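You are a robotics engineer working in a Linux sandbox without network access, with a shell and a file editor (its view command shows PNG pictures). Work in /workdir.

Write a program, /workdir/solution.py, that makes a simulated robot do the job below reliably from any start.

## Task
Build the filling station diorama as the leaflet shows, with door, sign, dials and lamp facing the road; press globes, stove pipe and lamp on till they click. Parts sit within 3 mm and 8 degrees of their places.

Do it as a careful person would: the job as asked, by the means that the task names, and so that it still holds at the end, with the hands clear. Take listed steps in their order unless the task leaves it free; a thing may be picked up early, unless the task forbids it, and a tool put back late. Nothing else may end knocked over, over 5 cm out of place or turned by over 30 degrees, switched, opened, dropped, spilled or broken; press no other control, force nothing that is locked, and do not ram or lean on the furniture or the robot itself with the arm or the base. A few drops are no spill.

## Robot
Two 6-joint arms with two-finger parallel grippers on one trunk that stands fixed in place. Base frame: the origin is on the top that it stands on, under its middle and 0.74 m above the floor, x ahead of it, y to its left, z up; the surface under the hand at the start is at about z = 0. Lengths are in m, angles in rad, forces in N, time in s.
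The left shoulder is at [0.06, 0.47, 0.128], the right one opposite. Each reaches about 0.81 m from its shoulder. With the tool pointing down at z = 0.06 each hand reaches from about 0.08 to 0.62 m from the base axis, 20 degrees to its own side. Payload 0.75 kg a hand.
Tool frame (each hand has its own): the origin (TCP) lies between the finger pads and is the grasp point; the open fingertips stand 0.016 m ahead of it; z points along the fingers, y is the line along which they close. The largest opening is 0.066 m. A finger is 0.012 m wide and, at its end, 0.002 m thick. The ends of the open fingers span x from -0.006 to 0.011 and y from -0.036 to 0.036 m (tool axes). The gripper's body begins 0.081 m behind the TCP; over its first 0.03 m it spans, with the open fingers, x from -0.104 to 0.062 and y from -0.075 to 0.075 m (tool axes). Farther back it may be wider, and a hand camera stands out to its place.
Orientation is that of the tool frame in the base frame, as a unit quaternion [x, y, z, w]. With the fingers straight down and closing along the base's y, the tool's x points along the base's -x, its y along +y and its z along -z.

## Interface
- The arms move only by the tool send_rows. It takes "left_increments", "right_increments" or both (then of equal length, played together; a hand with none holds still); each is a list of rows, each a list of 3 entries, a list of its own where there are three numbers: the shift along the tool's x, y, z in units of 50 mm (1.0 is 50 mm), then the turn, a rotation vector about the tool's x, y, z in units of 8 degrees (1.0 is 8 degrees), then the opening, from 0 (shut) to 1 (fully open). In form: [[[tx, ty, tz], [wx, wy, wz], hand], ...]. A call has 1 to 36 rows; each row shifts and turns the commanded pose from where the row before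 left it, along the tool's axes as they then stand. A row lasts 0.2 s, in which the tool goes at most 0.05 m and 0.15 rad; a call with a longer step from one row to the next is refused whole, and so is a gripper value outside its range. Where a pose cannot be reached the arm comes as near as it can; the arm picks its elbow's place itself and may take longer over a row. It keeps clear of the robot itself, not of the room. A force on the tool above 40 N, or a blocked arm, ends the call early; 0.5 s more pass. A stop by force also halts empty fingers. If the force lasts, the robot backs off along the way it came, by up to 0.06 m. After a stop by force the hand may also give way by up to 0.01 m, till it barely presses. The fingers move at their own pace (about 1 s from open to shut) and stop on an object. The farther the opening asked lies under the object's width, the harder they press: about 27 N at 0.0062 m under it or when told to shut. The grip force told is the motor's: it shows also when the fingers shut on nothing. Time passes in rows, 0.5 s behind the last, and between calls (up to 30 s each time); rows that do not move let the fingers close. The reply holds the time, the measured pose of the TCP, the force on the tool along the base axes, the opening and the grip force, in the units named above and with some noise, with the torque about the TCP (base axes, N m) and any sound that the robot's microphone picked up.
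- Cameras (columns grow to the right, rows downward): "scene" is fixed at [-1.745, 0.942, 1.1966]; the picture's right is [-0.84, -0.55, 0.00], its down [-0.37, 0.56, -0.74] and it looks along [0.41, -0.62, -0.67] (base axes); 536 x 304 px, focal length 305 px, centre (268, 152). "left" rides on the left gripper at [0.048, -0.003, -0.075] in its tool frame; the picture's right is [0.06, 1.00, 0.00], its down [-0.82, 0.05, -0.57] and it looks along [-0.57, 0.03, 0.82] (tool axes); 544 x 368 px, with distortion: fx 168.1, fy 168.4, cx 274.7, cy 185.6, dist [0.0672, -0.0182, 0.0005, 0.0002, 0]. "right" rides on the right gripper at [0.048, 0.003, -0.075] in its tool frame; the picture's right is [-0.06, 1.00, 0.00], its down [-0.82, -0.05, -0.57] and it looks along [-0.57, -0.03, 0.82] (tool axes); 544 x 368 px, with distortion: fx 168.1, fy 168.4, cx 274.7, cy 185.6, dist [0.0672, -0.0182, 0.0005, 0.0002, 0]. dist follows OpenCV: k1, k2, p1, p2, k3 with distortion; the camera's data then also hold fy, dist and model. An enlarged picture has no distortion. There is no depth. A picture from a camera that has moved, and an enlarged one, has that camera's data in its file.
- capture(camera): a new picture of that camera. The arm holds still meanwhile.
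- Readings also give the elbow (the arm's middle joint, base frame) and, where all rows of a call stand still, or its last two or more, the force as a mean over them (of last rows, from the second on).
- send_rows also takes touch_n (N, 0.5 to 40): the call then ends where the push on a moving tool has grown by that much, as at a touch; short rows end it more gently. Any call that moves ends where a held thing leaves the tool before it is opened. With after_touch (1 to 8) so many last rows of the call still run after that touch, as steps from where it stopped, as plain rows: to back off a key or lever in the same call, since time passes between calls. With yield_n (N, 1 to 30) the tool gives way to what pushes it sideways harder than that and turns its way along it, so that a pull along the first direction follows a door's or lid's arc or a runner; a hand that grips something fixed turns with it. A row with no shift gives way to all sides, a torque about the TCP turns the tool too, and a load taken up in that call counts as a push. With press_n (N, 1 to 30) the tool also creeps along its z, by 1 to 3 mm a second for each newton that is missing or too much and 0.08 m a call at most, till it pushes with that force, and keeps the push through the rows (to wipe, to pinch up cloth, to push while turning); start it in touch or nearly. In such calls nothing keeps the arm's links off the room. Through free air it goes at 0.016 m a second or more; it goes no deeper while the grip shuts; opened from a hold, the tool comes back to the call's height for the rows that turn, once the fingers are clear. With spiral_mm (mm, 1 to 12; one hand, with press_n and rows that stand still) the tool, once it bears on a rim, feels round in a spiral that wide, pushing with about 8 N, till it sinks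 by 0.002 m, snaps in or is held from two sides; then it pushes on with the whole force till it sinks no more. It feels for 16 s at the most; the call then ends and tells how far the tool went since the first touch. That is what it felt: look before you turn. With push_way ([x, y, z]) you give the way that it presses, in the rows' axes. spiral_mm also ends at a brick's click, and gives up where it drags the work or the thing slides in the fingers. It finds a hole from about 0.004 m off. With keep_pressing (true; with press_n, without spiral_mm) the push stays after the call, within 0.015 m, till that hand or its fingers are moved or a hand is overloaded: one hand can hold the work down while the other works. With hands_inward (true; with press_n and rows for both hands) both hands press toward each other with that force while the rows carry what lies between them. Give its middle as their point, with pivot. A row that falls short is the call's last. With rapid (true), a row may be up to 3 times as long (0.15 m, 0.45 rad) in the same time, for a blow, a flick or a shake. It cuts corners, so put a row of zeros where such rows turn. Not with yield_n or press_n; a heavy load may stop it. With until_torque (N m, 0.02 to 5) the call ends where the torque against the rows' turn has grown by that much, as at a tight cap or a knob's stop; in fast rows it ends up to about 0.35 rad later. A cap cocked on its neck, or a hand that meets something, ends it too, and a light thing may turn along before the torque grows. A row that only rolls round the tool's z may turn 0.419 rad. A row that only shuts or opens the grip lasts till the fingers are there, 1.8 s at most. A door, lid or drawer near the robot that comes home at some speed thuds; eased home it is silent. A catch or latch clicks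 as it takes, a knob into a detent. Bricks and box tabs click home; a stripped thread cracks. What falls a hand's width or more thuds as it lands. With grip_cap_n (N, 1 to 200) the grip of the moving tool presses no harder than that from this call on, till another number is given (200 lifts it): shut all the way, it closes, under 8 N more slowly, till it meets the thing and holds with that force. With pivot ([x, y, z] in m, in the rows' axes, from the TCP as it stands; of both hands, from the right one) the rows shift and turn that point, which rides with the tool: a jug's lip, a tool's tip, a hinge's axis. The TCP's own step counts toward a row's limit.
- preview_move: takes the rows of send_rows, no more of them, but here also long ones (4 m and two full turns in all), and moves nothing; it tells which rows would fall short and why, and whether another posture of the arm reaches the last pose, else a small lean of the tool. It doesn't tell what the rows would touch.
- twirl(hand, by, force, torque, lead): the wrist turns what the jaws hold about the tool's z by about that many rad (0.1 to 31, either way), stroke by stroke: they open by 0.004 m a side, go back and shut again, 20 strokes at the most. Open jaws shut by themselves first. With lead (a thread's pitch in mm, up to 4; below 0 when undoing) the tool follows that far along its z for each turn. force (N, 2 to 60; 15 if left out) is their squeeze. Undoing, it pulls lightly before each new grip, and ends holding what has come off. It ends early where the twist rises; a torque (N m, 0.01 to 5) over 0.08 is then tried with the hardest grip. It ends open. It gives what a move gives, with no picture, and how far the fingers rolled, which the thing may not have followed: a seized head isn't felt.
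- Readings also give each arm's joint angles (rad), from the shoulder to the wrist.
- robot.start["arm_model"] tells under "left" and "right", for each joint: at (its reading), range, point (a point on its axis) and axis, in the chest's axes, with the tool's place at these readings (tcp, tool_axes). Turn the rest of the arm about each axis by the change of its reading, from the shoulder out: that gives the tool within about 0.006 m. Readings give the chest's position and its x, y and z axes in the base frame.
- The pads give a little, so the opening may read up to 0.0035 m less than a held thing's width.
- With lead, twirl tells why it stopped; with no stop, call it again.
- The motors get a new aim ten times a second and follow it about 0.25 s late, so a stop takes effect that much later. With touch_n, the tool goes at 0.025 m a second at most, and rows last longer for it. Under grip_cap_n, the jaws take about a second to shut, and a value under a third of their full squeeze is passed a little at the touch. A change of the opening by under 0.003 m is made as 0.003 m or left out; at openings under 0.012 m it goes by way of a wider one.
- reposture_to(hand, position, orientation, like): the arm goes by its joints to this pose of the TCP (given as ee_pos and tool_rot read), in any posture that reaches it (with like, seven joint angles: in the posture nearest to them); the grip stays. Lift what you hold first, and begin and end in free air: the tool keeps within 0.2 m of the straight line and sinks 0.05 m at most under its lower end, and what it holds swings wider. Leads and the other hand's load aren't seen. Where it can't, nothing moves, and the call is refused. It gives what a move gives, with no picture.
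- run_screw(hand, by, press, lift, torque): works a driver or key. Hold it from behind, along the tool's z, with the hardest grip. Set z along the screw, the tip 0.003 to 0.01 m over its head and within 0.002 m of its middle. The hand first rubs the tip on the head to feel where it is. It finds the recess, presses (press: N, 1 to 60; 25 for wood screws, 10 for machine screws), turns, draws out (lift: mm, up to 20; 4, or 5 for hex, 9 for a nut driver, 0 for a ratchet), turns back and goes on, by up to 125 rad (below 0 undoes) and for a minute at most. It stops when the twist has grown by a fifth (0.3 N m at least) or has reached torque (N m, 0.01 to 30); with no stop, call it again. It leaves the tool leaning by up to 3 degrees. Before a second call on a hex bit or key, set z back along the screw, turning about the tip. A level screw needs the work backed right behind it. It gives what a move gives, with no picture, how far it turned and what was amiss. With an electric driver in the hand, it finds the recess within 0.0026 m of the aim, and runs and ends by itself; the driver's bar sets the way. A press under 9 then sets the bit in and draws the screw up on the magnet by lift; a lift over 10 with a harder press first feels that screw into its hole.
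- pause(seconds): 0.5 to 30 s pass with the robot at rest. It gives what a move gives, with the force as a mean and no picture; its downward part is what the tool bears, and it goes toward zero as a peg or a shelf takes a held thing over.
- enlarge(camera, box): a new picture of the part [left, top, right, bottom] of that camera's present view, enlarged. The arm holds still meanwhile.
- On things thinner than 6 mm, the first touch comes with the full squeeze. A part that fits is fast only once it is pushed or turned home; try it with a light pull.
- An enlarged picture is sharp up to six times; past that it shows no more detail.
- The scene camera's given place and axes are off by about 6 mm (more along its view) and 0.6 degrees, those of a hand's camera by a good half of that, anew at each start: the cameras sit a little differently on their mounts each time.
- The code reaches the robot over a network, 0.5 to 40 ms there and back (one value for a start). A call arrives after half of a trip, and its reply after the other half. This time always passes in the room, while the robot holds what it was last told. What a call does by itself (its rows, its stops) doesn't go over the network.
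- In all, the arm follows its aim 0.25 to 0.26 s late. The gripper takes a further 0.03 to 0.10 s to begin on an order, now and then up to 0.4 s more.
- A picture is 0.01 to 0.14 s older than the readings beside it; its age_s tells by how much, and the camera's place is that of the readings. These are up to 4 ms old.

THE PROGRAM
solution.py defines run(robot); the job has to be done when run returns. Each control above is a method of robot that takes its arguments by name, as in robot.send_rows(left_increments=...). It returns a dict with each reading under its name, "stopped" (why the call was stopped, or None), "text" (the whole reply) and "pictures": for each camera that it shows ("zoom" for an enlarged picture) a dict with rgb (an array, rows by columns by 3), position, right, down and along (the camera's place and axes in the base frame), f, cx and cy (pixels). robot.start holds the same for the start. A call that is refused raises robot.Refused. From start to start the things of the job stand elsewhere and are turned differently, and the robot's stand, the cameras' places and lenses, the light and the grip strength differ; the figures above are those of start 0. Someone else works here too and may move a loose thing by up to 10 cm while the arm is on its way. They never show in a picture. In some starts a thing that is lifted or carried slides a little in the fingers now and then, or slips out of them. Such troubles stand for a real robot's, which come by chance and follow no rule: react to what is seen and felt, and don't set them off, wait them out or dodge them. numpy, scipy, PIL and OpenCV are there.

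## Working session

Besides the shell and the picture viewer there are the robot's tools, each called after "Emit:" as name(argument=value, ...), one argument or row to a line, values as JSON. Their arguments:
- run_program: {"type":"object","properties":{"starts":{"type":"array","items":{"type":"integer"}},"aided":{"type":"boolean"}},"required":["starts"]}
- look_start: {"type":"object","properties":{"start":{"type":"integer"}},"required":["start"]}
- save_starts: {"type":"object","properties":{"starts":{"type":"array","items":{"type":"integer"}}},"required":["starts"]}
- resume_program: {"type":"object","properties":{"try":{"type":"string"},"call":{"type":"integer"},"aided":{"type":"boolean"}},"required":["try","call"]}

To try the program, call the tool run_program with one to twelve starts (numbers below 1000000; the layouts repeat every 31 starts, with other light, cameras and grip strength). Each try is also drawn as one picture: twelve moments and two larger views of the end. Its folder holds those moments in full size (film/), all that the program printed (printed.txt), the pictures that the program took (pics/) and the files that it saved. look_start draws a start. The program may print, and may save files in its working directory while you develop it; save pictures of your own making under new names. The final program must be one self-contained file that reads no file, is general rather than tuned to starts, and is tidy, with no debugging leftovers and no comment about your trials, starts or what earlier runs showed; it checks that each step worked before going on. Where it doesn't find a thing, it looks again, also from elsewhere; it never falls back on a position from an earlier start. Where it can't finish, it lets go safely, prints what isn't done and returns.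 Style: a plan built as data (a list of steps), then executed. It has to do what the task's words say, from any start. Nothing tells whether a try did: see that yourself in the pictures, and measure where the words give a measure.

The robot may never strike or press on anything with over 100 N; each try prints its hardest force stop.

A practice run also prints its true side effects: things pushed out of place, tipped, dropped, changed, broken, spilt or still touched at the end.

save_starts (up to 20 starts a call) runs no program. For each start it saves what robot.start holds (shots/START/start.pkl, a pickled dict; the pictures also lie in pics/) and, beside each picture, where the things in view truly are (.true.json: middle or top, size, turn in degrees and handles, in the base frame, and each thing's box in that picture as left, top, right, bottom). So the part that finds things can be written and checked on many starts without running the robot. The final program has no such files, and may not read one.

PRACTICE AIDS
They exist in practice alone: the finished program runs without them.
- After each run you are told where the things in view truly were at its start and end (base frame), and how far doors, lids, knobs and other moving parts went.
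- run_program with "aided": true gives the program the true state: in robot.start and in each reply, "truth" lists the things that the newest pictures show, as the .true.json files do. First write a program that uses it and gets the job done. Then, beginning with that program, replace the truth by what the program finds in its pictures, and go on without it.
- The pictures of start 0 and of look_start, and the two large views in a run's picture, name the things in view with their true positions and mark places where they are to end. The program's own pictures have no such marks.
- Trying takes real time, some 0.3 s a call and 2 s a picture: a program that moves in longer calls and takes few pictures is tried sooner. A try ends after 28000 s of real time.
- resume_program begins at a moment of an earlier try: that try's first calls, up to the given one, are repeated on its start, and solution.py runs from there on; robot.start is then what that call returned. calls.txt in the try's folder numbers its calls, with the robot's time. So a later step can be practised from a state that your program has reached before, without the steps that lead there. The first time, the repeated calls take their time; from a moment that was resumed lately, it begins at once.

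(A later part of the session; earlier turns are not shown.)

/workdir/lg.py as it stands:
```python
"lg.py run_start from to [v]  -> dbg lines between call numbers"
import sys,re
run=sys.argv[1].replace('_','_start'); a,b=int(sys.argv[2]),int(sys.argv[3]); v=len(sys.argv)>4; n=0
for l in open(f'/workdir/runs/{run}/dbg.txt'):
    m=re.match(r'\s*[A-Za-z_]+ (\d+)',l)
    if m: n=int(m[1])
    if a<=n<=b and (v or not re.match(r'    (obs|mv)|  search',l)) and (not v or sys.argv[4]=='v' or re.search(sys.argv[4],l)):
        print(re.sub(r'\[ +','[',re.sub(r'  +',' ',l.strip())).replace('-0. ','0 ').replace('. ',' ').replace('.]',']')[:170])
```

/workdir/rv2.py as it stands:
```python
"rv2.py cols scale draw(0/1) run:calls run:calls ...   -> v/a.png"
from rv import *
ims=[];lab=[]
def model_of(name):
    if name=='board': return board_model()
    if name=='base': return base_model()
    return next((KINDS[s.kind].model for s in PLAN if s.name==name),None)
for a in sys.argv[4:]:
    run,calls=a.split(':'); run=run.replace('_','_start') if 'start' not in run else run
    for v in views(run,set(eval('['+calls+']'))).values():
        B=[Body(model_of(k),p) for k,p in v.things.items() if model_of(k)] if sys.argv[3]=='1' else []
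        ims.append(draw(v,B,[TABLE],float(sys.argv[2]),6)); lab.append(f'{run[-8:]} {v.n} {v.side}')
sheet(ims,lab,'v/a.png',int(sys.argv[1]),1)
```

View /workdir/v/a.png

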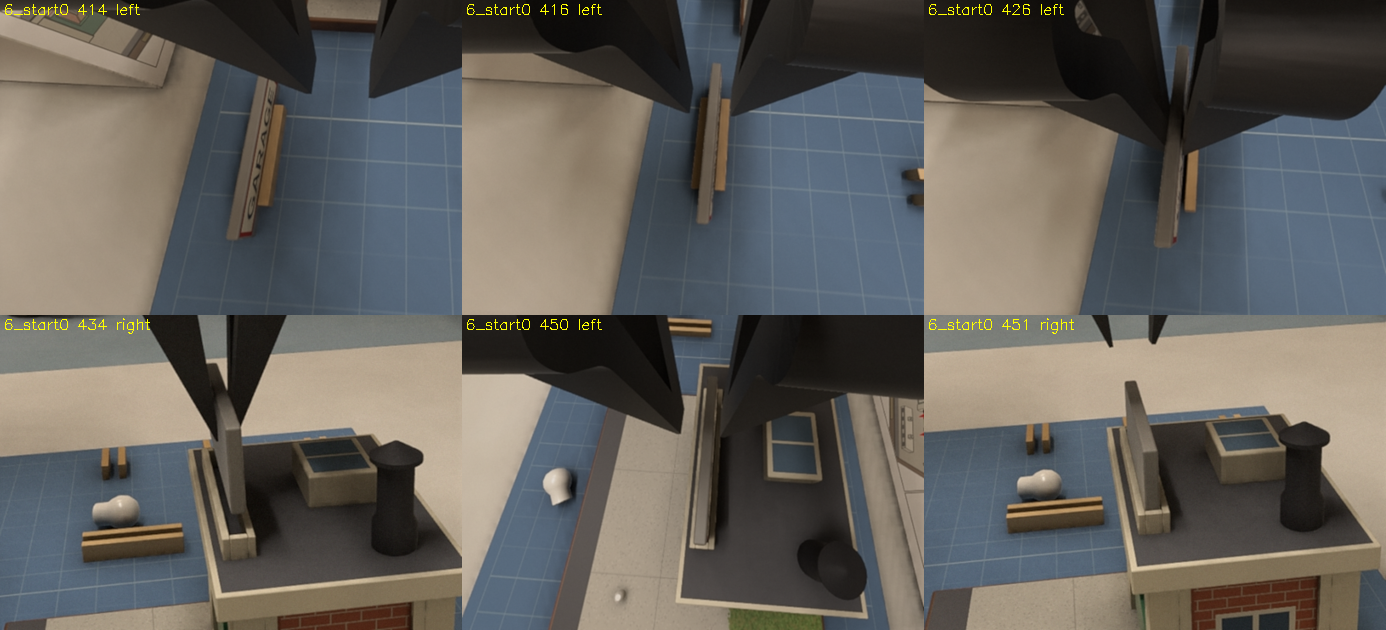

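```bash
cd /workdir && cat src/05_paints.py src/35_detect.py
```

```text
# Colour under good light; how much darker and brighter it may look (log units); how much of its
# saturation gloss may take away; how far its hue may stray; how much an edge of it is to be trusted.
PALETTE = {
    "table": ((210, 209, 202), 0.9, 0.25, 0.5, 0.045, 1.0),
    "mat": ((100, 130, 165), 0.7, 0.22, 0.15, 0.045, 1.0),
    "paving": ((195, 194, 185), 0.6, 0.22, 0.5, 0.045, 1.0),
    "road": ((97, 98, 102), 0.55, 0.25, 0.5, 0.045, 1.0),
    "floor": ((155, 119, 83), 0.7, 0.22, 0.2, 0.05, 1.0),
    "grass": ((121, 142, 77), 0.6, 0.28, 0.2, 0.07, 0.3),
    "hedge": ((88, 106, 62), 1.1, 0.25, 0.3, 0.06, 1.0),
    "walnut": ((110, 68, 47), 1.2, 0.35, 0.7, 0.06, 1.0),
    "wood": ((165, 135, 92), 1.1, 0.25, 0.45, 0.05, 1.0),
    "oak": ((230, 190, 118), 0.9, 0.2, 0.35, 0.045, 1.0),
    "cream": ((205, 197, 168), 1.2, 0.22, 0.5, 0.05, 1.0),
    "white": ((225, 225, 217), 1.25, 0.2, 0.5, 0.06, 1.0),
    "grey": ((158, 159, 156), 1.0, 0.3, 0.5, 0.055, 1.0),
    "brick": ((150, 84, 62), 0.9, 0.3, 0.35, 0.055, 1.0),
    "green": ((55, 120, 84), 1.15, 0.3, 0.4, 0.1, 1.0),
    "glass": ((101, 130, 158), 1.1, 0.25, 0.3, 0.06, 1.0),
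    "red": ((225, 58, 54), 1.2, 0.6, 0.68, 0.06, 1.0),
    "yellow": ((235, 190, 48), 1.1, 0.35, 0.5, 0.09, 1.0),
    "blue": ((46, 88, 205), 1.4, 0.3, 0.45, 0.06, 1.0),
    "black": ((52, 53, 55), 1.0, 0.45, 0.5, 0.07, 1.0),
    "hand": ((47, 47, 47), 1.0, 0.55, 0.5, 0.08, 1.0),
    "other": ((128, 128, 128), 3.0, 3.0, 0.0, 3.0, 0.0),
}
CHROMA = np.float32([[1, 0, -1], [-1, 2, -1]]).T / np.sqrt([2, 6], dtype=np.float32)


def tone(rgb):
    """A colour as its brightness (log units) and two chromaticities."""
    mean = rgb.mean(-1, keepdims=True)
    return np.concatenate([np.log(mean + 12), rgb @ CHROMA / (mean + 3)], -1)


PAINTS = list(PALETTE)
PAINT_RGB = np.array([p[0] for p in PALETTE.values()], np.float32)
PAINT_TONE = tone(PAINT_RGB)
PAINT_HUE = np.arctan2(PAINT_TONE[:, 2], PAINT_TONE[:, 1])
PAINT_RANGE = np.float32(np.c_[[p[1:5] for p in PALETTE.values()], np.cos(PAINT_HUE), np.sin(PAINT_HUE),
                               np.hypot(PAINT_TONE[:, 1], PAINT_TONE[:, 2])])
PAINT_TRUST = np.array([p[5] for p in PALETTE.values()] + [0.8])
GROUND_PAINTS = [PAINTS.index(name) for name in ("table", "mat", "paving", "road")]


def likeness(tones, paint):
    """How well colours (as tones) suit the paints, from 0 to 1; paint -1 suits everything fairly."""
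    level, a, b = np.moveaxis(tones - PAINT_TONE[paint], -1, 0)
    dark, bright, gloss, stray, cos, sin, saturation = np.moveaxis(PAINT_RANGE[paint], -1, 0)
    along, across = a * cos + b * sin, b * cos - a * sin
    grain = stray ** 2 + 9 * np.exp(-2 * tones[..., 0])
    faded = np.maximum(np.maximum(along, -gloss * saturation - along), 0)
    dimmed = np.maximum(np.maximum(level - bright, -dark - level), 0)
    misfit = across ** 2 / grain + faded ** 2 / (grain + (0.12 * saturation) ** 2) + (dimmed / 0.22) ** 2
    return np.where(paint < 0, 0.6, np.exp(-0.5 * misfit))



# ---------------------------------------------------------------- the lie of the land

class Relief:
    """The height of the given bodies over each square millimetre of the table."""
    CORNER, SHAPE = np.array([-0.15, -0.8]), (1600, 900)
    MARGINS = np.array([0, 1, 2, 3, 5, 7, 9, 12, 16])

    def __init__(self, bodies):
        self.height = np.zeros(self.SHAPE, np.float32)
        tops = [(apply(b.pose, s.points), s.fillet) for b in bodies for s in b.model.firm]
        for points, fillet in sorted(tops, key=lambda top: top[0][:, 2].max() + top[1]):
            corners = (points[:, None, :2] + fillet * np.array([[1, 0], [0, 1], [-1, 0], [0, -1]])).reshape(-1, 2)
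            hull = cv2.convexHull(np.int32((corners - self.CORNER) / MM * 16))
            cv2.fillConvexPoly(self.height, hull, float(points[:, 2].max() + fillet), shift=4)

    def cells(self, points):
        x, y = (np.clip(((points[..., k] - self.CORNER[k]) / MM + 0.5).astype(int), 0, self.SHAPE[1 - k] - 1)
                for k in (0, 1))
        return y, x

    def under(self, points):
        return self.height[self.cells(points)]

    @cached_property
    def swollen(self):
        """The relief grown sideways by each of the margins, and upward by half as much."""
        grown, layers = self.height, []
        for margin in range(self.MARGINS[-1] + 1):
            if margin in self.MARGINS:
                layers.append(grown + np.float32(margin * MM / 2))
            grown = cv2.dilate(grown, cv2.getStructuringElement((cv2.MORPH_CROSS, cv2.MORPH_RECT)[margin % 2], (3, 3)))
        return np.stack(layers, -1)

    def room(self, points):
        """The margin that each point keeps from the relief; below zero if it lies inside."""
        clear = np.sum(points[..., 2:] > self.swollen[self.cells(points)], -1)
        return np.r_[-1, self.MARGINS][clear] * MM


@lru_cache(None)
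def skin(model, count=200):
    """Points spread evenly over a model's surface, with their normals and paints, and its area."""
    rng = np.random.default_rng(0)
    body, hits, shadow = Body(model, np.eye(4)), [], []
    for way in unit(np.array([w for w in product((-1.0, 0.0, 1.0), repeat=3) if any(w)])):
        across = np.linalg.svd(way[None])[2][1:]
        eye = model.middle + 2.0 * way
        rays = unit(rng.uniform(-1, 1, (1500, 2)) @ across * model.radius - 2.0 * way)
        dist, paint, normal, owner = cast([body], eye, rays)
        hits.append(np.c_[eye + dist[:, None] * rays, normal, paint][owner == 0])
        shadow.append(np.mean(owner == 0) * 4 * model.radius ** 2)
    hits = rng.permutation(np.concatenate(hits))[:12 * count]
    chosen, far = [0], np.full(len(hits), np.inf)
    while len(chosen) < count:
        far = np.minimum(far, np.sum((hits[:, :3] - hits[chosen[-1], :3]) ** 2, 1))
        chosen.append(int(far.argmax()))
    hits = hits[chosen]
    return hits[:, :3], hits[:, 3:6], hits[:, 6].astype(int), 4 * np.mean(shadow)


def settle(model, pose, ground):
    """The pose in which a part comes to rest on the ground, tipping from the given one."""
    points = np.concatenate([model.points, skin(model)[0]])
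    pad = np.r_[model.pad, np.zeros(len(points) - len(model.pad))]
    centre = skin(model)[0].mean(0)
    for span in (4, 4, 4, 4, 1.5, 0.5):
        tilts = np.array([(a, b, 0) for a, b in product(np.linspace(-span, span, 5) * DEG, repeat=2)])
        rots = Rotation.from_rotvec(tilts).as_matrix() @ pose[:3, :3]
        middle = apply(pose, centre)
        world = (points - centre) @ rots.transpose(0, 2, 1) + middle
        lift = (ground.under(world) + pad - world[..., 2]).max(1)
        best = np.argmin(lift + 0.3 * MM * np.linalg.norm(tilts, axis=1))
        pose = frame(rots[best], middle + lift[best] * Z - rots[best] @ centre)
    return pose


# ---------------------------------------------------------------- finding loose parts

class Clues:
    """What a view says for and against something standing in front of the known bodies."""
    STEP = 2

    def __init__(self, view, known):
        self.view = view
        u, v = np.meshgrid(*(np.arange(0, n, self.STEP, dtype=float) for n in view.size))
        self.pixels = np.stack([u, v], -1)
        coarse = self.pixels[::2, ::2]
        dist, paint, _, _ = cast(known + view.hand, view.eye, view.rays(coarse.reshape(-1, 2) + 1))
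        dist, paint = (np.kron(x.reshape(coarse.shape[:2]), np.ones((2, 2), int))[:len(u), :u.shape[1]]
                       for x in (dist, paint))
        self.dist = cv2.erode(dist, np.ones((3, 3)))
        self.plain = cv2.morphologyEx(np.float32(paint), cv2.MORPH_GRADIENT, np.ones((3, 3))) == 0
        self.tones = tone(view.colours(self.pixels))
        fits = [likeness(self.tones, np.roll(paint, by, axis)) for by, axis in product((-1, 1), (0, 1))]
        self.usual = np.maximum(np.max(fits, 0), np.where(self.plain, 0.25, 0.5))
        self.maps = {}

    def look_up(self, points):
        pixels, _ = self.view.project(points)
        u, v = (np.clip((pixels[..., k] / self.STEP + 0.5).astype(int), 0, self.dist.shape[1 - k] - 1) for k in (0, 1))
        open_to_view = np.linalg.norm(points - self.view.eye, axis=-1) < self.dist[v, u] + 8 * MM
        return v, u, self.view.inside(pixels) & open_to_view

    def worth(self, points):
        """How much the view counts for things at these points, by how large they show."""
        return np.minimum(self.view.f * MM / np.linalg.norm(points - self.view.eye, axis=-1), 1.2) ** 2

    def evidence(self, model):
        """For each of a model's paints, how much better than the known bodies it explains each pixel."""
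        if model not in self.maps:
            self.maps[model] = np.stack([likeness(self.tones, k) - self.usual for k in np.unique(skin(model)[2])], -1)
        return self.maps[model]

    def colour(self, model, poses, count=200):
        """For each pose the share of the part's picture that is better explained by it, less the rest."""
        points, normals, paints, _ = skin(model)
        points, normals, which = points[:count], normals[:count], np.unique(paints, return_inverse=True)[1][:count]
        world = apply(poses, points)
        facing = np.maximum(np.sum((normals @ poses[:, :3, :3].swapaxes(1, 2)) * unit(self.view.eye - world), -1), 0)
        v, u, seen = self.look_up(world)
        return 4 * np.mean(facing * seen * self.evidence(model)[v, u, which], 1)

    @cached_property
    def slope(self):
        light = cv2.GaussianBlur(tone(self.view.soft)[..., 0], (0, 0), 0.8)
        return np.stack(np.gradient(light)[::-1], -1)

    @cached_property
    def busy(self):
        """How much edge there is round each pixel that the known bodies don't account for."""
        steep = np.sum(self.slope[::self.STEP, ::self.STEP] ** 2, -1)
        return cv2.GaussianBlur(self.plain * steep / (steep + 0.015 ** 2), (0, 0), self.view.f / 70)

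    def ring(self, centres, radius):
        """How clearly the outline of a ball shows at each of the centres."""
        sight = unit(centres - self.view.eye)
        first = unit(np.cross(sight, self.view.pose[:3, 0]))
        angle = np.arange(16)[:, None] * np.pi / 8
        points = centres[:, None] + radius * (np.cos(angle) * first[:, None] + np.sin(angle) * np.cross(sight, first)[:, None])
        pixels, _ = self.view.project(points)
        outward = unit(pixels - pixels.mean(1, keepdims=True))
        u, v = (np.clip((pixels[..., k] + 0.5).astype(int), 0, self.view.size[k] - 1) for k in (0, 1))
        radial = np.sum(self.slope[v, u] * outward, -1) ** 2
        total = np.sum(self.slope[v, u] ** 2, -1)
        value = (1.6 * radial - 0.8 * total) / (total + 0.012 ** 2) - 0.1
        return np.mean(value * self.look_up(points)[2], 1)


def by_colour(model, poses, clues, count=200):
    middles = apply(poses, model.middle)
    values = np.zeros(len(poses))
    for c in clues:
        shows = c.view.inside(c.view.project(middles)[0], -15)
        values[shows] += c.worth(middles[shows]) * c.colour(model, poses[shows], count)
    return values


def lowest(kind):
    """How far a part's middle lies above the ground in each way that it may rest."""
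    return -np.array([((kind.model.points - kind.model.middle) @ r[2] - kind.model.pad).min() for r in kind.rests])


def resting(kind, rests, places, ground):
    """Poses of a part lying in the numbered ways with its middle over places (x, y, turn)."""
    rots = Rotation.from_euler("z", places[:, 2:]).as_matrix() @ kind.rests[rests]
    spots = (skin(kind.model)[0][:12] - kind.model.middle) @ rots[:, :2].swapaxes(1, 2) + places[:, None, :2]
    return frame(rots, np.c_[places[:, :2], ground.under(spots).mean(1) + lowest(kind)[rests]] - rots @ kind.model.middle)


def peaks(values, places, apart, count):
    """The numbers of the best few places that lie apart from one another."""
    values, chosen = values.copy(), []
    while len(chosen) < count and values.max(initial=-np.inf) > -np.inf:
        chosen.append(int(values.argmax()))
        values[np.linalg.norm(places - places[chosen[-1]], axis=1) < apart] = -np.inf
    return chosen


def attitudes(kind, poses):
    """Numbers that are alike for poses in which a part looks alike."""
    across = poses[:, :3, 0]
    by_turns = [0 * across, across, np.c_[across ** 2, 1.4 * across * np.roll(across, 1, axis=1)]]
    return np.c_[poses[:, :3, 2], by_turns[kind.turns]]


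def lattice(area, step):
    x, y = np.meshgrid(*(np.arange(low, high, step) for low, high in zip(*area)))
    return np.c_[x.ravel(), y.ravel()]


def guess_balls(kind, clues, area, ground, vacant, count):
    """Likely poses of a globe: where a ball's outline shows, with its neck any way round."""
    def centres(places):
        return np.c_[places, ground.under(places) + BALL_RADIUS]

    coarse = centres(lattice(area, 4.5 * MM))
    coarse = coarse[np.all([vacant(coarse + 5 * MM * way) for way in (X, Y, -X, -Y)], 0)]
    busy = 0
    for c in clues:
        v, u, seen = c.look_up(coarse)
        busy = np.maximum(busy, c.busy[v, u] * seen * np.minimum(2 * c.worth(coarse), 1))
    places = (coarse[np.argsort(-busy)[:1500], None, :2] + lattice([[-1.5, -1.5], [2, 2]], 1.5) * MM).reshape(-1, 2)
    balls = centres(places)
    values = sum(c.worth(balls) * c.ring(balls, BALL_RADIUS) for c in clues)
    good = np.argsort(-values)[:600]
    values = values[good] + 0.5 * by_colour(kind.model, frame(pos=balls[good] - BALL_HEIGHT * Z), clues, 60)
    rots = [kind.rests[0], kind.rests[2]] + [spin(Z * a) @ kind.rests[1] for a in np.arange(10) * np.pi / 5]
    return [[frame(rot, balls[good[k]] - rot @ (BALL_HEIGHT * Z)) for rot in rots]
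            for k in peaks(values, places[good], 15 * MM, count)]


def proposals(kind, clues, area, ground, rng, count=6000):
    """Ways and places to lie in that put some point of a part behind a pixel of its colour."""
    points, _, paints, _ = skin(kind.model)
    which = np.unique(paints, return_inverse=True)[1]
    pool = []
    for c in clues:
        strength = cv2.erode(c.evidence(kind.model), np.ones((2, 2))).reshape(*c.dist.shape, -1) * np.bincount(which) / len(which)
        v, u, paint = np.nonzero(strength > 0.02)
        rays = c.view.rays(c.pixels[v, u])
        spots = c.view.eye + rays * ((c.view.eye[2] - 0.025) / np.maximum(-rays[:, 2], 1e-3))[:, None]
        near = np.all((spots[:, :2] > area[0] - 0.06) & (spots[:, :2] < area[1] + 0.06), 1)
        near &= c.dist[v, u] > 0.8 * np.linalg.norm(spots - c.view.eye, axis=1)
        pool.append(np.c_[np.tile(c.view.eye, (len(u), 1)), rays, paint, strength[v, u, paint]][near])
    pool = np.concatenate(pool)
    if not len(pool):
        return np.zeros(0, int), np.zeros((0, 3))
    pool = pool[rng.choice(len(pool), count, p=pool[:, 7] / pool[:, 7].sum())]
    eyes, rays, paint = pool[:, :3], pool[:, 3:6], pool[:, 6].astype(int)
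    first = np.searchsorted(np.sort(which), paint)
    anchors = points[np.argsort(which)[first + rng.integers(np.bincount(which)[paint])]] - kind.model.middle
    rests, turns = rng.integers(len(kind.rests), size=count), rng.uniform(-np.pi, np.pi, (count, 1))
    anchors = (Rotation.from_euler("z", turns).as_matrix() @ kind.rests[rests] @ anchors[..., None])[..., 0]
    floor = 0.0
    for _ in range(2):
        height = floor + lowest(kind)[rests] + anchors[:, 2]
        middles = eyes + rays * ((height - eyes[:, 2]) / rays[:, 2])[:, None] - anchors
        floor = ground.under(middles)
    inside = np.all((middles[:, :2] > area[0]) & (middles[:, :2] < area[1]), 1)
    return rests[inside], np.c_[middles[:, :2], turns][inside]


def guess(kind, clues, known, area, ground, count):
    """Likely poses of a part by its colours, in groups that share a place."""
    taken = Relief(known)

    def vacant(points):
        return taken.under(points) < ground.under(points) + 2 * MM

    if kind.ball:
        return guess_balls(kind, clues, area, ground, vacant, count)
    rng, model, groups = np.random.default_rng(0), kind.model, []
    all_rests, all_places = proposals(kind, clues, area, ground, rng)
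    all_rests, all_places = all_rests[vacant(all_places)], all_places[vacant(all_places)]
    if not len(all_rests):
        return groups
    all_values = by_colour(model, resting(kind, all_rests, all_places, ground), clues, 40)
    for k in peaks(all_values, all_places[:, :2], model.radius, count):
        near = np.linalg.norm(all_places[:, :2] - all_places[k, :2], axis=1) < model.radius
        rests, places, values = all_rests[near], all_places[near], all_values[near]
        poses = resting(kind, rests, places, ground)
        for jitter, points in ((1.2, 50), (0.8, 70), (0.45, 100), (0.25, 200)):
            keep = peaks(values, attitudes(kind, poses), 0.6, 12)
            rests, places = np.repeat(rests[keep], 300 // len(keep)), np.repeat(places[keep], 300 // len(keep), 0)
            noise = rng.normal(size=places.shape) * jitter * [4 * MM, 4 * MM, 6 * MM / model.radius]
            noise[::300 // len(keep)] = 0
            places = places + noise
            poses = resting(kind, rests, places, ground)
            values = by_colour(model, poses, clues, points)
        keep = peaks(values, attitudes(kind, poses), 0.6, 6)
        groups.append([poses[j] for j in keep if values[j] >= values[keep[0]] - 0.35 * abs(values[keep[0]])])
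    return groups


@dataclass
class Find:
    pose: np.ndarray
    edges: float
    colour: float

    @property
    def merit(self):
        return self.edges + min(0.5 * self.colour, self.edges)


def examine(kind, pose, clues, known, ground):
    """Fits a part that rests on the ground to one view, beginning at the given pose."""
    model = kind.model
    for shifts, turns in ((3 * MM, 8.0), (1.5 * MM, 3.0)):
        body = Body(model, settle(model, pose, ground))
        found = fit([clues.view], [body], known, body.middle, spread([shifts, shifts, 0.8 * MM], [2, 2, turns]), spacing=5.0)
        pose = found.move @ body.pose
        if found.support < 0.15:
            break
    points = apply(pose, skin(model)[0])
    shown = clues.worth(points[0]) * clues.look_up(points)[2].mean()
    colour = by_colour(model, pose[None], [clues])[0] / max(shown, 0.3)
    return Find(pose, found.support * min(1.0, found.count / 25), colour)


def best_clues(model, pose, clues, count):
    points = apply(pose, skin(model)[0])
    worth = np.array([c.worth(points[0]) * c.look_up(points)[2].mean() ** 2 for c in clues])
    return [clues[k] for k in np.argsort(-worth)[:count] if worth[k] > 0.3 * worth.max()]


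def search(kind, clues, known, ground, area, count):
    """The best fit at each of the few most likely places in an area, best first."""
    finds = []
    for poses in guess(kind, clues, known, area, ground, count):
        near = best_clues(kind.model, poses[0], clues, 3)
        if near:
            firsts = sorted((examine(kind, pose, near[0], known, ground) for pose in poses), key=lambda f: -f.merit)
            rows = [[first] + [examine(kind, first.pose, c, known, ground) for c in near[1:]] for first in firsts[:3]]
            finds.append(max((Find(row[0].pose, *np.mean([(f.edges, f.colour) for f in row], 0)) for row in rows),
                             key=lambda f: f.merit))
    free = [f for f in finds if np.mean(clearance(known, apply(f.pose, skin(kind.model)[0])) < -2.5 * MM) < 0.08]
    return sorted(free, key=lambda f: -f.merit)


def mark_contrast(view, face, radius):
    """How much more a thin ring of that radius stands out on a face than a wider one does."""
    angle = np.arange(36) * np.pi / 18
    circle = np.c_[np.cos(angle), np.sin(angle), 0 * angle]
    centres = np.insert(lattice([[-1, -1], [1.1, 1.1]], 0.2) * MM, 2, 0, axis=1)

    def ridge(size):
        rings = (size + np.array([-0.5, 0, 0.5]) * MM)[:, None, None] * circle
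        light = np.log(view.colours(view.project(apply(face, centres[:, None, None] + rings))[0]).sum(-1) + 20)
        bend = light[:, 0] - 2 * light[:, 1] + light[:, 2]
        return np.abs(bend.reshape(len(centres), 12, 3).mean(2)).mean(1).max()

    return ridge(radius) / (ridge(1.5 * radius) + 0.005)
```

```bash
cd /workdir && cat rv.py dev.py; sed -n 60,213p src/10_geom.py
```

```text
"rv.py run 'calls' cols scale [nodraw]: pictures of a try with the believed outlines"
from dev import *
def records(run):
    if not os.path.isdir(f'/workdir/runs/{run}'): run=os.path.basename(sorted(glob.glob(f'/workdir/runs/{run}*'))[-1])
    f=open(f'/workdir/runs/{run}/log.pkl','rb')
    while True:
        try: yield pickle.load(f)
        except (EOFError,pickle.UnpicklingError): return
def model_of(name):
    if name=='board': return board_model()
    if name=='base': return base_model()
    return KINDS[name.rstrip(' 12')].model if name.rstrip(' 12') in KINDS else None
def views(run,want=None):
    pics={};out={}
    for r in records(run):
        n=r[0]
        if want is not None and n not in want: continue
        if r[1]=='call' and r[4].get('pictures') and r[2] in('capture','enlarge'): pics[n]=list(r[4]['pictures'].values())[0]
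        if r[1]=='view' and r[2] in pics:
            v=View(pics[r[2]]); v.pose=r[4]; v.hand=fingers(r[5],r[6]); v.gain=r[7]; v.things=r[8]; v.n=r[2]; v.side=r[3]; v.tool=r[5]; out[r[2]]=v
    for n in pics:
        if n not in out: out[n]=View(pics[n]); out[n].things={}; out[n].n=n; out[n].side='?'
    return dict(sorted(out.items()))
if __name__=='__main__':
    want=set(eval(sys.argv[2])); V=views(sys.argv[1],want); sc=float(sys.argv[4]); ims=[]
    for v in V.values():
        B=[Body(model_of(k),p) for k,p in v.things.items() if model_of(k)] if len(sys.argv)<6 else []
        ims.append(draw(v,B,[TABLE],sc,6))
    sheet(ims,[f'{v.n} {v.side}' for v in V.values()],'v/a.png',int(sys.argv[3]),1)
import re,sys,types,pickle,time,json,glob,os
import numpy as np,cv2
np.set_printoptions(precision=4,suppress=True,linewidth=200)
import build
open('/workdir/lib.py','w').write(build.source())
import lib
from lib import *
from show import sheet
def load(run): return pickle.load(open(f'/workdir/runs/{run}/log.pkl','rb'))
def draw(view,bodies,others=(),scale=2,spacing=3,col=(0,255,0),im=None,flip=True):
    if im is None: im=cv2.resize(view.rgb[...,::-1],None,fx=scale,fy=scale,interpolation=cv2.INTER_CUBIC)
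    for b in bodies:
        l=outline(view,b,[o for o in list(bodies)+list(others) if o is not b],spacing)
        if not len(l.points): continue
        p,_=view.project(apply(b.pose,l.points))
        for u,v in (p+.5)*scale-.5: cv2.circle(im,(int(round(u*16)),int(round(v*16))),10,col,-1,cv2.LINE_AA,4)
    return np.ascontiguousarray(im[::-1,::-1]) if flip else im
def ortho(view,pose,xr,yr,res=4,grid=10):
    "picture of the plane z=0 of pose; x right, y up; mm"
    xs=np.arange(xr[0],xr[1],1/res); ys=np.arange(yr[1],yr[0],-1/res)
    P=np.stack([*np.meshgrid(xs,ys),np.zeros((len(ys),len(xs)))],-1)*MM
    p,d=view.project(apply(pose,P))
    im=cv2.remap(view.rgb[...,::-1].copy(),p.astype(np.float32),None,cv2.INTER_CUBIC)
    im=np.clip(im*view.gain[::-1],0,255).astype(np.uint8)
    o=im.copy()
    for x in range(int(np.ceil(xr[0]/grid))*grid,xr[1],grid):
        u=int(round((x-xr[0])*res)); cv2.line(o,(u,0),(u,o.shape[0]),(0,255,255),1); cv2.putText(im,str(x),(u+1,o.shape[0]-3),0,0.35,(255,255,255),1)
    for y in range(int(np.ceil(yr[0]/grid))*grid,yr[1],grid):
        v=int(round((yr[1]-y)*res)); cv2.line(o,(0,v),(o.shape[1],v),(0,255,255),1); cv2.putText(im,str(y),(1,v-2),0,0.35,(255,255,255),1)
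    return cv2.addWeighted(im,.8,o,.2,0)
def localise(views,bodies,others,cov,**kw):
    f=fit(views,bodies,others,views[0].eye.copy(),cov,**kw)
    for v in views: v.pose=inv(f.move)@v.pose
    return f
MIR=np.diag([1.,-1,1,1])
def tp(o,h): return frame(Rotation.from_quat(o[h+'_tool_rot']).as_matrix(),o[h+'_ee_pos'])
_F=finger_model()
def calib(pics,o,h):
    vs=[View(p) for p in pics]; T=tp(o,h); g=o[h+'_finger_gap']
    for v in vs: v.pose=inv(T)@v.pose
    T0=vs[0].pose.copy()
    f=localise(vs,[Body(_F,shift(y=g/2)),Body(_F,MIR@shift(y=g/2))],[],spread(3.5*MM,.35))
    return vs[0].pose,gap(vs[0].pose,T0,T0[:3,3]),f
NAMES={'shop counter':counter_model,'brick back wall':back_model,'brick side wall':side_model,'shop front':front_model,'flat roof':roof_model,'garage sign':sign_model,'pump island':island_model,'red petrol pump':lambda:pump_model('red'),'yellow petrol pump':lambda:pump_model('yellow'),'oil drum':drum_model,'picket fence':fence_model,'stove pipe':pipe_model,'pump globe':globe_model,'diorama base':base_model}
def hand_bodies(tool,g): return [Body(_F,tool@shift(y=g/2)),Body(_F,tool@MIR@shift(y=g/2))]
def truth(start):
    d={}
    for f in glob.glob(f'/workdir/shots/{start}/pics/*.true.json'):
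        for t in json.load(open(f))['things']: d[(t['name'],tuple(t['centre']))]=t
    return list(d.values())
def scene(start):
    out=[]
    for t in truth(start):
        if t['name'] in NAMES and t.get('tilt',0)==0:
            b=Body(NAMES[t['name']](),shift(*t['centre'][:2],t['foot_top_z'][0])@turn(Z,t['yaw']*DEG)); b.name=t['name']; out.append(b)
            if b.name in('brick back wall','brick side wall','shop front','garage sign','picket fence'):
                m=Body(rack_model(t['size'][0]*600),b.pose.copy()); m.name='rack'; out.append(m)
            if b.name=='diorama base':
                m=Body(board_model(),b.pose@shift(y=-.01)); m.name='board'; out.append(m)
    return out
TABLE=Body(table_model(),np.eye(4))
    out[:3, 3:] = np.cross(np.eye(3), offset).T
    return out


def spread(metres, degrees):
    """Covariance of a step, from its standard deviations."""
    return np.diag(np.r_[np.ones(3) * metres, np.ones(3) * degrees * DEG] ** 2)


# ---------------------------------------------------------------- convex solids and bodies

class Solid:
    """A convex solid spanned by a stack of rings (in mm), its edges rounded by `fillet`."""

    def __init__(self, rings, paint, fillet=0.0, crease=35.0, decal=False):
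        v = np.asarray(rings, float) * MM
        nxt = np.roll(v, -1, axis=1)
        self.paint, self.fillet, self.decal = PAINTS.index(paint), fillet * MM, decal
        self.points = v.reshape(-1, 3)
        self.middle = self.points.mean(0)
        self.radius = np.linalg.norm(self.points - self.middle, axis=1).max() + 2 * self.fillet
        sides = unit(np.cross(nxt[1:] - v[:-1], v[1:] - nxt[:-1]))
        caps = unit(np.cross(v - v.mean(1, keepdims=True), nxt - v).sum(1))[[0, -1]] * [[-1], [1]]
        if caps[1] @ (v[-1].mean(0) - v[0].mean(0)) < 0:
            sides, caps = -sides, -caps
        bands = np.concatenate([np.broadcast_to(caps[0], v[:1].shape), sides,
                                np.broadcast_to(caps[1], v[:1].shape)])
        edges = [np.stack([v, nxt, bands[:-1], bands[1:]], 2).reshape(-1, 4, 3),
                 np.stack([v[:-1], v[1:], np.roll(sides, 1, axis=1), sides], 2).reshape(-1, 4, 3)]
        self.edges = np.concatenate(edges)
        self.sharp = np.sum(self.edges[:, 2] * self.edges[:, 3], 1) < np.cos(crease * DEG)
        self.normals = np.concatenate([sides.reshape(-1, 3), caps])
        if fillet:
            bevels = unit(self.edges[self.sharp, 2] + self.edges[self.sharp, 3])
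            self.normals = np.concatenate([self.normals, bevels])
        self.offsets = (self.normals @ self.points.T).max(1) + self.fillet
        if decal:
            self.edges = np.stack([v[1], nxt[1], bands[-1], bands[-1]], 1)
            self.sharp = np.ones(len(self.edges), bool)

    def depth(self, points):
        """How far points lie outside the solid (a lower bound; negative inside)."""
        return (points @ self.normals.T - self.offsets).max(-1)


class Model:
    def __init__(self, solids):
        self.solids = solids
        self.firm = [s for s in solids if not s.decal]
        self.edges = np.concatenate([s.edges for s in solids])
        self.sharp = np.concatenate([s.sharp for s in solids])
        self.fillet = np.concatenate([np.full(len(s.edges), s.fillet) for s in solids])
        self.flat = np.concatenate([np.full(len(s.edges), s.decal) for s in solids])
        self.middles = np.array([s.middle for s in solids])
        self.radii = np.array([s.radius for s in solids])
        self.points = np.concatenate([s.points for s in self.firm])
        self.pad = np.concatenate([np.full(len(s.points), s.fillet) for s in self.firm])
        self.low = (self.points - self.pad[:, None]).min(0)
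        self.high = (self.points + self.pad[:, None]).max(0)
        self.middle = (self.low + self.high) / 2
        self.radius = np.linalg.norm(self.points - self.middle, axis=1).max() + self.pad.max()


@dataclass(eq=False)
class Body:
    model: Model
    pose: np.ndarray

    @property
    def middle(self):
        return apply(self.pose, self.model.middle)


def cast(bodies, eye, rays):
    """For unit rays from one point: distance, paint, normal and body number of what each hits."""
    count = len(rays)
    dist, paint = np.full(count, 9.0), np.full(count, -1)
    normal, owner = np.zeros((count, 3)), np.full(count, -1)
    for number, body in enumerate(bodies):
        rot, model = body.pose[:3, :3], body.model
        start, ways = (eye - body.pose[:3, 3]) @ rot, rays @ rot
        towards = model.middle - start
        if towards @ towards > model.radius ** 2 and \
                (ways @ towards).max(initial=0) ** 2 < towards @ towards - model.radius ** 2:
            continue
        towards = model.middles - start
        beyond = np.sum(towards ** 2, 1) - model.radii ** 2
        near = towards @ ways.T > np.where(beyond > 0, np.sqrt(np.abs(beyond)), -np.inf)[:, None]
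        for k in np.flatnonzero(near.any(1)):
            solid, which = model.solids[k], np.flatnonzero(near[k])
            slope = ways[which] @ solid.normals.T + 1e-14
            reach = (solid.offsets - solid.normals @ start) / slope
            entry = np.where(slope < 0, reach, -np.inf)
            face = entry.argmax(1)
            first = entry[np.arange(len(which)), face]
            hit = (first > 0) & (first < np.where(slope > 0, reach, np.inf).min(1)) & (first < dist[which])
            which = which[hit]
            dist[which], paint[which], owner[which] = first[hit], solid.paint, number
            normal[which] = solid.normals[face[hit]] @ rot.T
    return dist, paint, normal, owner


def clearance(bodies, points, horizon=0.03):
    """For each point the distance to the nearest body, capped at `horizon`."""
    out = np.full(len(points), horizon)
    centre = points.mean(0)
    extent = np.sqrt(np.sum((points - centre) ** 2, 1).max())
    for body in bodies:
        if norm(body.middle - centre) > extent + body.model.radius + horizon:
            continue
        local = (points - body.pose[:3, 3]) @ body.pose[:3, :3]
        close = np.flatnonzero(np.all((local > body.model.low - horizon) & (local < body.model.high + horizon), 1))
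        if len(close):
            for solid in body.model.firm:
                out[close] = np.minimum(out[close], solid.depth(local[close]))
    return out


def box(x, y, z, paint, fillet=0.0):
    """A box between the given bounds (mm); a single number stands for plus and minus that."""
    (x0, x1), (y0, y1), (z0, z1) = (np.sort(np.ones(2) * b if np.ndim(b) else [-b, b]) + [fillet, -fillet]
                                    for b in (x, y, z))
    ring = [(x0, y0), (x1, y0), (x1, y1), (x0, y1)]
    return Solid([[(*p, h) for p in ring] for h in (z0, z1)], paint, fillet)


def lathe(profile, paint, at=(0, 0, 0), sides=24, rot=np.eye(3), crease=35.0):
    """A solid of revolution from (radius, height) pairs; with four sides a square prism."""
    angle = (np.arange(sides) + 0.5) * 2 * np.pi / sides
    scale = np.sqrt(2) if sides == 4 else 1.0
    rings = [np.c_[scale * r * np.cos(angle), scale * r * np.sin(angle), np.full(sides, h)] for r, h in profile]
    return Solid(np.array(rings) @ rot.T + at, paint, crease=crease)


def rod(a, b, radius, paint):
    way = np.subtract(b, a)
    rot = Rotation.align_vectors([way], [Z])[0].as_matrix()
    return lathe([(radius, 0), (radius, norm(way))], paint, a, 12, rot, 100)


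def decal(face, level, outline, paint, layer=1):
    """A painted patch on a face ("+z", "-y" ...) at that level; outline: two spans, or a polygon."""
    if len(outline) == 2:
        (a0, a1), (b0, b1) = (b if np.ndim(b) else (-b, b) for b in outline)
        outline = [(a0, b0), (a1, b0), (a1, b1), (a0, b1)]
    axis, lift = "xyz".index(face[1]), (0.01 if face[0] == "+" else -0.01) * layer
    return Solid([np.insert(np.array(outline, float), axis, h, axis=1) for h in (level, level + lift)],
                 paint, decal=True)


def disc(a, b, radius):
    angle = np.arange(24) * np.pi / 12
    return np.c_[a + radius * np.cos(angle), b + radius * np.sin(angle)]
```

```bash
cd /workdir && grep -n STEP runs/016_start30/dbg.txt | cut -c1-60 | tail -7; a=$(grep 'STEP.*yellow pump$' runs/016_start30/dbg.txt | awk '{print $2}'); python lg.py 016_30 $a $((a+45)) '^(?!    obs.*(board|base))' | cut -c1-190 | grep -v '^mv' | head -32; echo; python lg.py 016_0 37 80 '^(?!    obs.*(board|base))' | cut -c1-150 | grep -v '^mv' | head -32
```

```text
2091:STEP 1280 t1477 cpu 180 fence
2256:STEP 1389 t1625 cpu 194 pump island
2315:STEP 1421 t1666 cpu 198 red pump
2380:STEP 1455 t1703 cpu 204 yellow pump
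2441:STEP 1487 t1750 cpu 211 lamp
2544:STEP 1555 t1836 cpu 218 red pump's globe
2613:STEP 1596 t1894 cpu 223 yellow pump's globe
obs 1455 l f957 red pump sup 0.51 n 79 step [0 0.1 0.3 -0.1 0.3 0.7]
regain 1455 t1703 red pump sup 0.51 n 79 moved [0.1 0 0.1 -0.1 0.3 0.7]
check 1455 t1703 None offset [0.5 -0.1 0.3 0 0.5 0 ] sd
STEP 1455 t1703 cpu 204 yellow pump
plan 1455 t1703 yellow pump right 3.4 tilt 6 az 168 cam up > tilt 6 az -90 cam up final [0 0 44] w17 d6
search 1458 yellow pump [166 -218 40] up1.0 e0.61 c0.19
obs 1458 r f486 yellow pump sup 0.60 n 72 step [0 -0.1 0.4 0 -0.1 -0.1]
confirm 1458 t1714 yellow pump 0.61/0.19 0.55/0.23 0.60/0.19 moved [-1.3 -1.5 0.6 0.3 -0.4 0.1]
search 1460 yellow pump [167 -217 40] up1.0 e0.64 c0.25
obs 1460 r f517 yellow pump sup 0.53 n 79 step [-0.4 0.2 1.4 0 -0.5 0.1]
confirm 1460 t1716 yellow pump 0.61/0.19 0.56/0.24 0.53/0.24 0.68/0.25 0.52/0.24 0.69/0.25 moved [-0.5 0.6 0.6 0.6 0.1 -0.2]
obs 1462 r f588 yellow pump sup 0.44 n 122 step [-0.1 -0.3 0.1 -0.2 0.1 -0.3]
grip 1469 t1724 0.0 -> 16.0 F 32.9 moved [0.3 -0.8 0 0 0 0 ]
obs 1471 r f460 yellow pump sup 0.41 n 78 step [0.3 0 0 0.3 -0.1 0.1]
regain 1471 t1726 yellow pump sup 0.41 n 78 moved [0.3 0.1 0.1 0.3 -0.1 0.1]
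obs 1474 r f460 yellow pump sup 0.41 n 80 step [0.1 0.4 -0.6 -0.4 -0.1 0.1]
regain 1474 t1733 yellow pump sup 0.41 n 80 moved [0.1 0.3 -0.3 -0.4 -0.1 0.1]
obs 1475 r f458 pump island sup 0.65 n 21 step [0 -0.1 0 0 0 0 ]
obs 1475 r f458 yellow pump sup 0.44 n 80 step [0 0.1 -0.2 0 0.1 0.1]
watch 1475 t1733 None offset [0.3 4.2 39.2 0.4 0 0.1] sd [0.48 0.4 0.54 0.39 0.62 0.62]
obs 1478 l f1010 pump island sup 0.32 n 103 step [-0.8 1.1 0.2 0.3 -0.8 -0.1]
obs 1478 l f1010 yellow pump sup 0.26 n 104 step [0.5 0.1 -0.5 0 0 0.4]
obs 1479 r f452 pump island sup 0.60 n 19 step [0.1 0 0.1 0.1 0 0.1]
obs 1479 r f452 yellow pump sup 0.37 n 78 step [0 -0.1 0.2 0 0 0 ]
watch 1479 t1742 None offset [1.4 -1.3 11.2 -0.7 -0.6 0 ] sd [0.25 0.33 0.26 0.36 0.62 0.55]
peck 1481 t1745 True offset [0 0.1 5 0 0 0 ] sd
slide_home 1482 t1746 True offset [-0.2 0.4 0 0.1 0.2 0.1] sd
bear 1483 t1747 [0 0 0] read [-2.7 -4.4 -1.7] moved [0.1 0 0.1 0 0 0 ] {}
grip 1484 t1748 25.8 -> 25.7 F 0.0 moved [0 -0.2 -0.1 0 0 0 ]
obs 1486 r f515 yellow pump sup 0.37 n 95 step [0.7 -0.7 1.1 0.4 0.4 -0.3]
regain 1486 t1750 yellow pump sup 0.37 n 95 moved [0.7 -0.4 0.1 0.4 0.4 -0.3]
obs 1487 l f919 yellow pump sup 0.29 n 138 step [0.5 -0.2 -0.3 -0.1 0.1 -0.3]

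search 37 shop front [347 167 47] up1.0 e0.40 c0.13 | [220 -405 47] up1.0 e0.11 c-0.05 | [479 262 46] up1.0 e0.09 c-0.11
seek 37 t38 shop front 0.47 [347 167 47]
search 37 back wall [479 262 47] up1.0 e0.74 c0.45 | [408 306 47] up1.0 e0.33 c-0.02 | [336 298 47] up1.0 e0.30 c-0.01
seek 37 t38 back wall 0.96 [479 262 47]
search 37 left side wall [336 287 47] up1.0 e0.70 c0.19 | [408 287 47] up1.0 e0.60 c0.34 | [248 139 47] up1.0 e0.17 c-0.07
seek 37 t38 left side wall 0.79 [336 287 47]
search 37 right side wall [408 287 47] up1.0 e0.59 c0.34 | [248 139 47] up1.0 e0.17 c-0.08 | [587 567 38] up1.0 e0.00 c-0.11
seek 37 t38 right side wall 0.76 [408 287 47]
search 37 roof [476 -284 20] up1.0 e0.64 c0.74 | [476 -284 20] up1.0 e0.64 c0.74 | [476 -284 19] up1.0 e0.26 c0.53
seek 37 t38 roof 1.01 [476 -284 20]
search 37 red pump [161 -323 9] up-0.0 e0.62 c0.34 | [361 -326 17] up-0.0 e0.06 c0.17 | [358 -307 17] up-0.0 e0.04 c0.16
seek 37 t38 red pump 0.79 [161 -323 9]
search 37 yellow pump [250 -311 39] up1.0 e0.52 c0.31 | [361 -331 17] up0.0 e0.05 c0.12 | [361 -332 17] up-0.0 e0.04 c0.12
seek 37 t38 yellow pump 0.67 [250 -311 39]
search 37 oil drum [270 -358 25] up1.0 e0.64 c0.56 | [270 -358 25] up1.0 e0.62 c0.56 | [270 -358 25] up1.0 e0.61 c0.55
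seek 37 t38 oil drum 0.92 [270 -358 25]
search 37 counter [274 324 24] up1.0 e0.65 c0.50 | [251 145 24] up-1.0 e0.22 c0.03 | [481 151 24] up-1.0 e0.17 c-0.11
seek 37 t38 counter 0.90 [274 324 24]
search 37 pump island [361 -302 19] up1.0 e0.68 c0.99 | [361 -302 19] up1.0 e0.68 c0.99 | [571 -371 13] up1.0 e0.08 c0.05
seek 37 t38 pump island 1.17 [361 -302 19]
search 37 lamp [220 -410 13] up-0.1 e0.69 c0.61 | [220 -410 13] up-0.1 e0.68 c0.31 | [220 -410 13] up-0.1 e0.68 c0.31
seek 37 t38 lamp 0.99 [220 -410 13]
search 37 fence [250 147 29] up1.0 e0.49 c0.25 | [478 150 29] up1.0 e0.32 c0.12
seek 37 t38 fence 0.61 [250 147 29]
search 37 sign [479 152 24] up1.0 e0.60 c0.24 | [217 382 15] up1.0 e0.00 c-0.15 | [149 4 15] up1.0 e0.00 c-0.24
seek 37 t38 sign 0.72 [479 152 24]
search 37 stove pipe [327 -412 17] up0.0 e0.78 c0.44 | [248 120 27] up1.0 e0.26 c-0.25 | [339 199 27] up1.0 e0.07 c-0.16
seek 37 t38 stove pipe 1.00 [327 -412 17]
search 37 red pump's globe [339 200 18] up0.2 e0.84 c0.58 | [261 -4 18] up0.2 e0.49 c0.50 | [200 -403 9] up0.2 e0.30 c0.01 | [197 -345 9] up0.2 e0.30 
seek 37 t38 red pump's globe 1.13 [339 200 18]
search 37 yellow pump's globe [261 -4 18] up0.2 e0.49 c0.50 | [200 -403 9] up0.2 e0.30 c0.01 | [197 -345 9] up0.2 e0.30 c0.01 | [199 -379 9] up0.2 e0.
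seek 37 t38 yellow pump's globe 0.75 [261 -4 18]
```

```bash
cd /workdir && python lg.py 016_0 38 100 '^(?!    obs.*(board|base))' | cut -c1-150 | grep -v '^mv\|^search\|^seek' | head -34; python rv2.py 3 0.85 1 016_30:1458,1460,1471,1478,1487
```

```text
obs 39 l f471 counter sup 0.65 n 97 step [-0.1 0.1 -0.3 0 -0.1 0 ]
confirm 39 t74 counter 0.65/0.51 0.65/0.51 moved [-1.8 -0.2 -0.6 -0.4 -0.3 0.2]
obs 41 l f419 counter sup 0.65 n 69 step [0 0 0 0 0 0]
confirm 41 t75 counter 0.65/0.51 0.63/0.44 0.65/0.51 0.63/0.44 moved [0.2 -0.2 0.4 0 0.5 0.1]
obs 43 l f456 counter sup 0.50 n 83 step [-0.1 -0.1 0 -0.1 0.1 0 ]
grip 48 t82 0.0 -> 17.0 F 26.8 moved [-0.8 0 1.1 0 -0.5 0.1]
obs 50 l f379 counter sup 0.62 n 68 step [0 -0.2 -0.2 0.1 0.1 0 ]
regain 50 t84 counter sup 0.62 n 68 moved [0 -0.1 -0.1 0 0.1 0 ]
obs 53 l f379 counter sup 0.00 n 68 step [0 -0.8 -0.3 -1.2 0.1 0.2]
regain 53 t90 counter sup 0.00 n 68 moved [0 0 0 0 0 0]
Setback: the counter does not show in the fingers.
obs 57 l f380 counter sup 0.00 n 69 step [-0.2 -0.9 -0.7 -1.8 0.3 -0.4]
regain 57 t92 counter sup 0.00 n 69 moved [0 0 0 0 0 0]
Setback: the counter does not show in the fingers.
obs 61 l f380 counter sup 0.55 n 77 step [0 0 0 0 0 -0]
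regain 61 t100 counter sup 0.55 n 77 moved [-2.1 -0.4 0.3 3.9 -24.1 -0.1]
bear 69 t110 [0 0 0] read [0.3 0.5 -0.2] moved [0 0 0.1 0 0.1 0.1] {}
grip 70 t111 29.2 -> 29.1 F 0.1 moved [0.1 0.1 0 0 0 0 ]
plan 71 t113 counter left 4.5 tilt 6 az 9 cam lo > tilt 6 az -90 cam lo final [0 0 21] w18 d6
obs 74 l f463 counter sup 0.59 n 99 step [0 0 -0.1 0 0 0 ]
confirm 74 t123 counter 0.58/0.47 0.58/0.48 moved [1.7 0.2 -0.2 0 -0.5 0.2]
obs 76 l f420 counter sup 0.60 n 68 step [0 0 -0.1 0 0 0 ]
confirm 76 t125 counter 0.59/0.47 0.61/0.38 0.59/0.47 0.61/0.38 moved [0.3 -0.1 -0.3 0 0.3 -0.2]
obs 78 l f454 counter sup 0.55 n 84 step [-0.3 0.3 -0.3 0 0 0 ]
grip 84 t132 0.0 -> 17.0 F 26.8 moved [-0.5 -0.7 -1.2 0.2 -0.2 0 ]
obs 86 l f388 counter sup 0.63 n 71 step [0.4 0.2 0.7 0.1 -0.3 -0.3]
regain 86 t134 counter sup 0.63 n 71 moved [0.4 0.2 0.5 0.1 -0.3 -0.3]
obs 89 l f386 counter sup 0.00 n 68 step [0 0.1 -1.5 1.8 0.1 0 ]
regain 89 t141 counter sup 0.00 n 68 moved [0 0 0 0 0 0]
Setback: the counter does not show in the fingers.
obs 93 l f386 counter sup 0.16 n 70 step [-0.1 0 -1.7 2.1 0.2 0 ]
regain 93 t144 counter sup 0.16 n 70 moved [-0.1 0.3 -1.1 2.1 0.2 0 ]
obs 94 l f378 counter sup 0.00 n 68 step [0.1 -0.3 -0.7 -0.1 0.1 0.1]
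watch 94 t144 None offset [-1.1 0.9 31.2 -0.4 2.1 0.2] sd [0.39 0.4 0.55 1.17 0.83 0.45]
```

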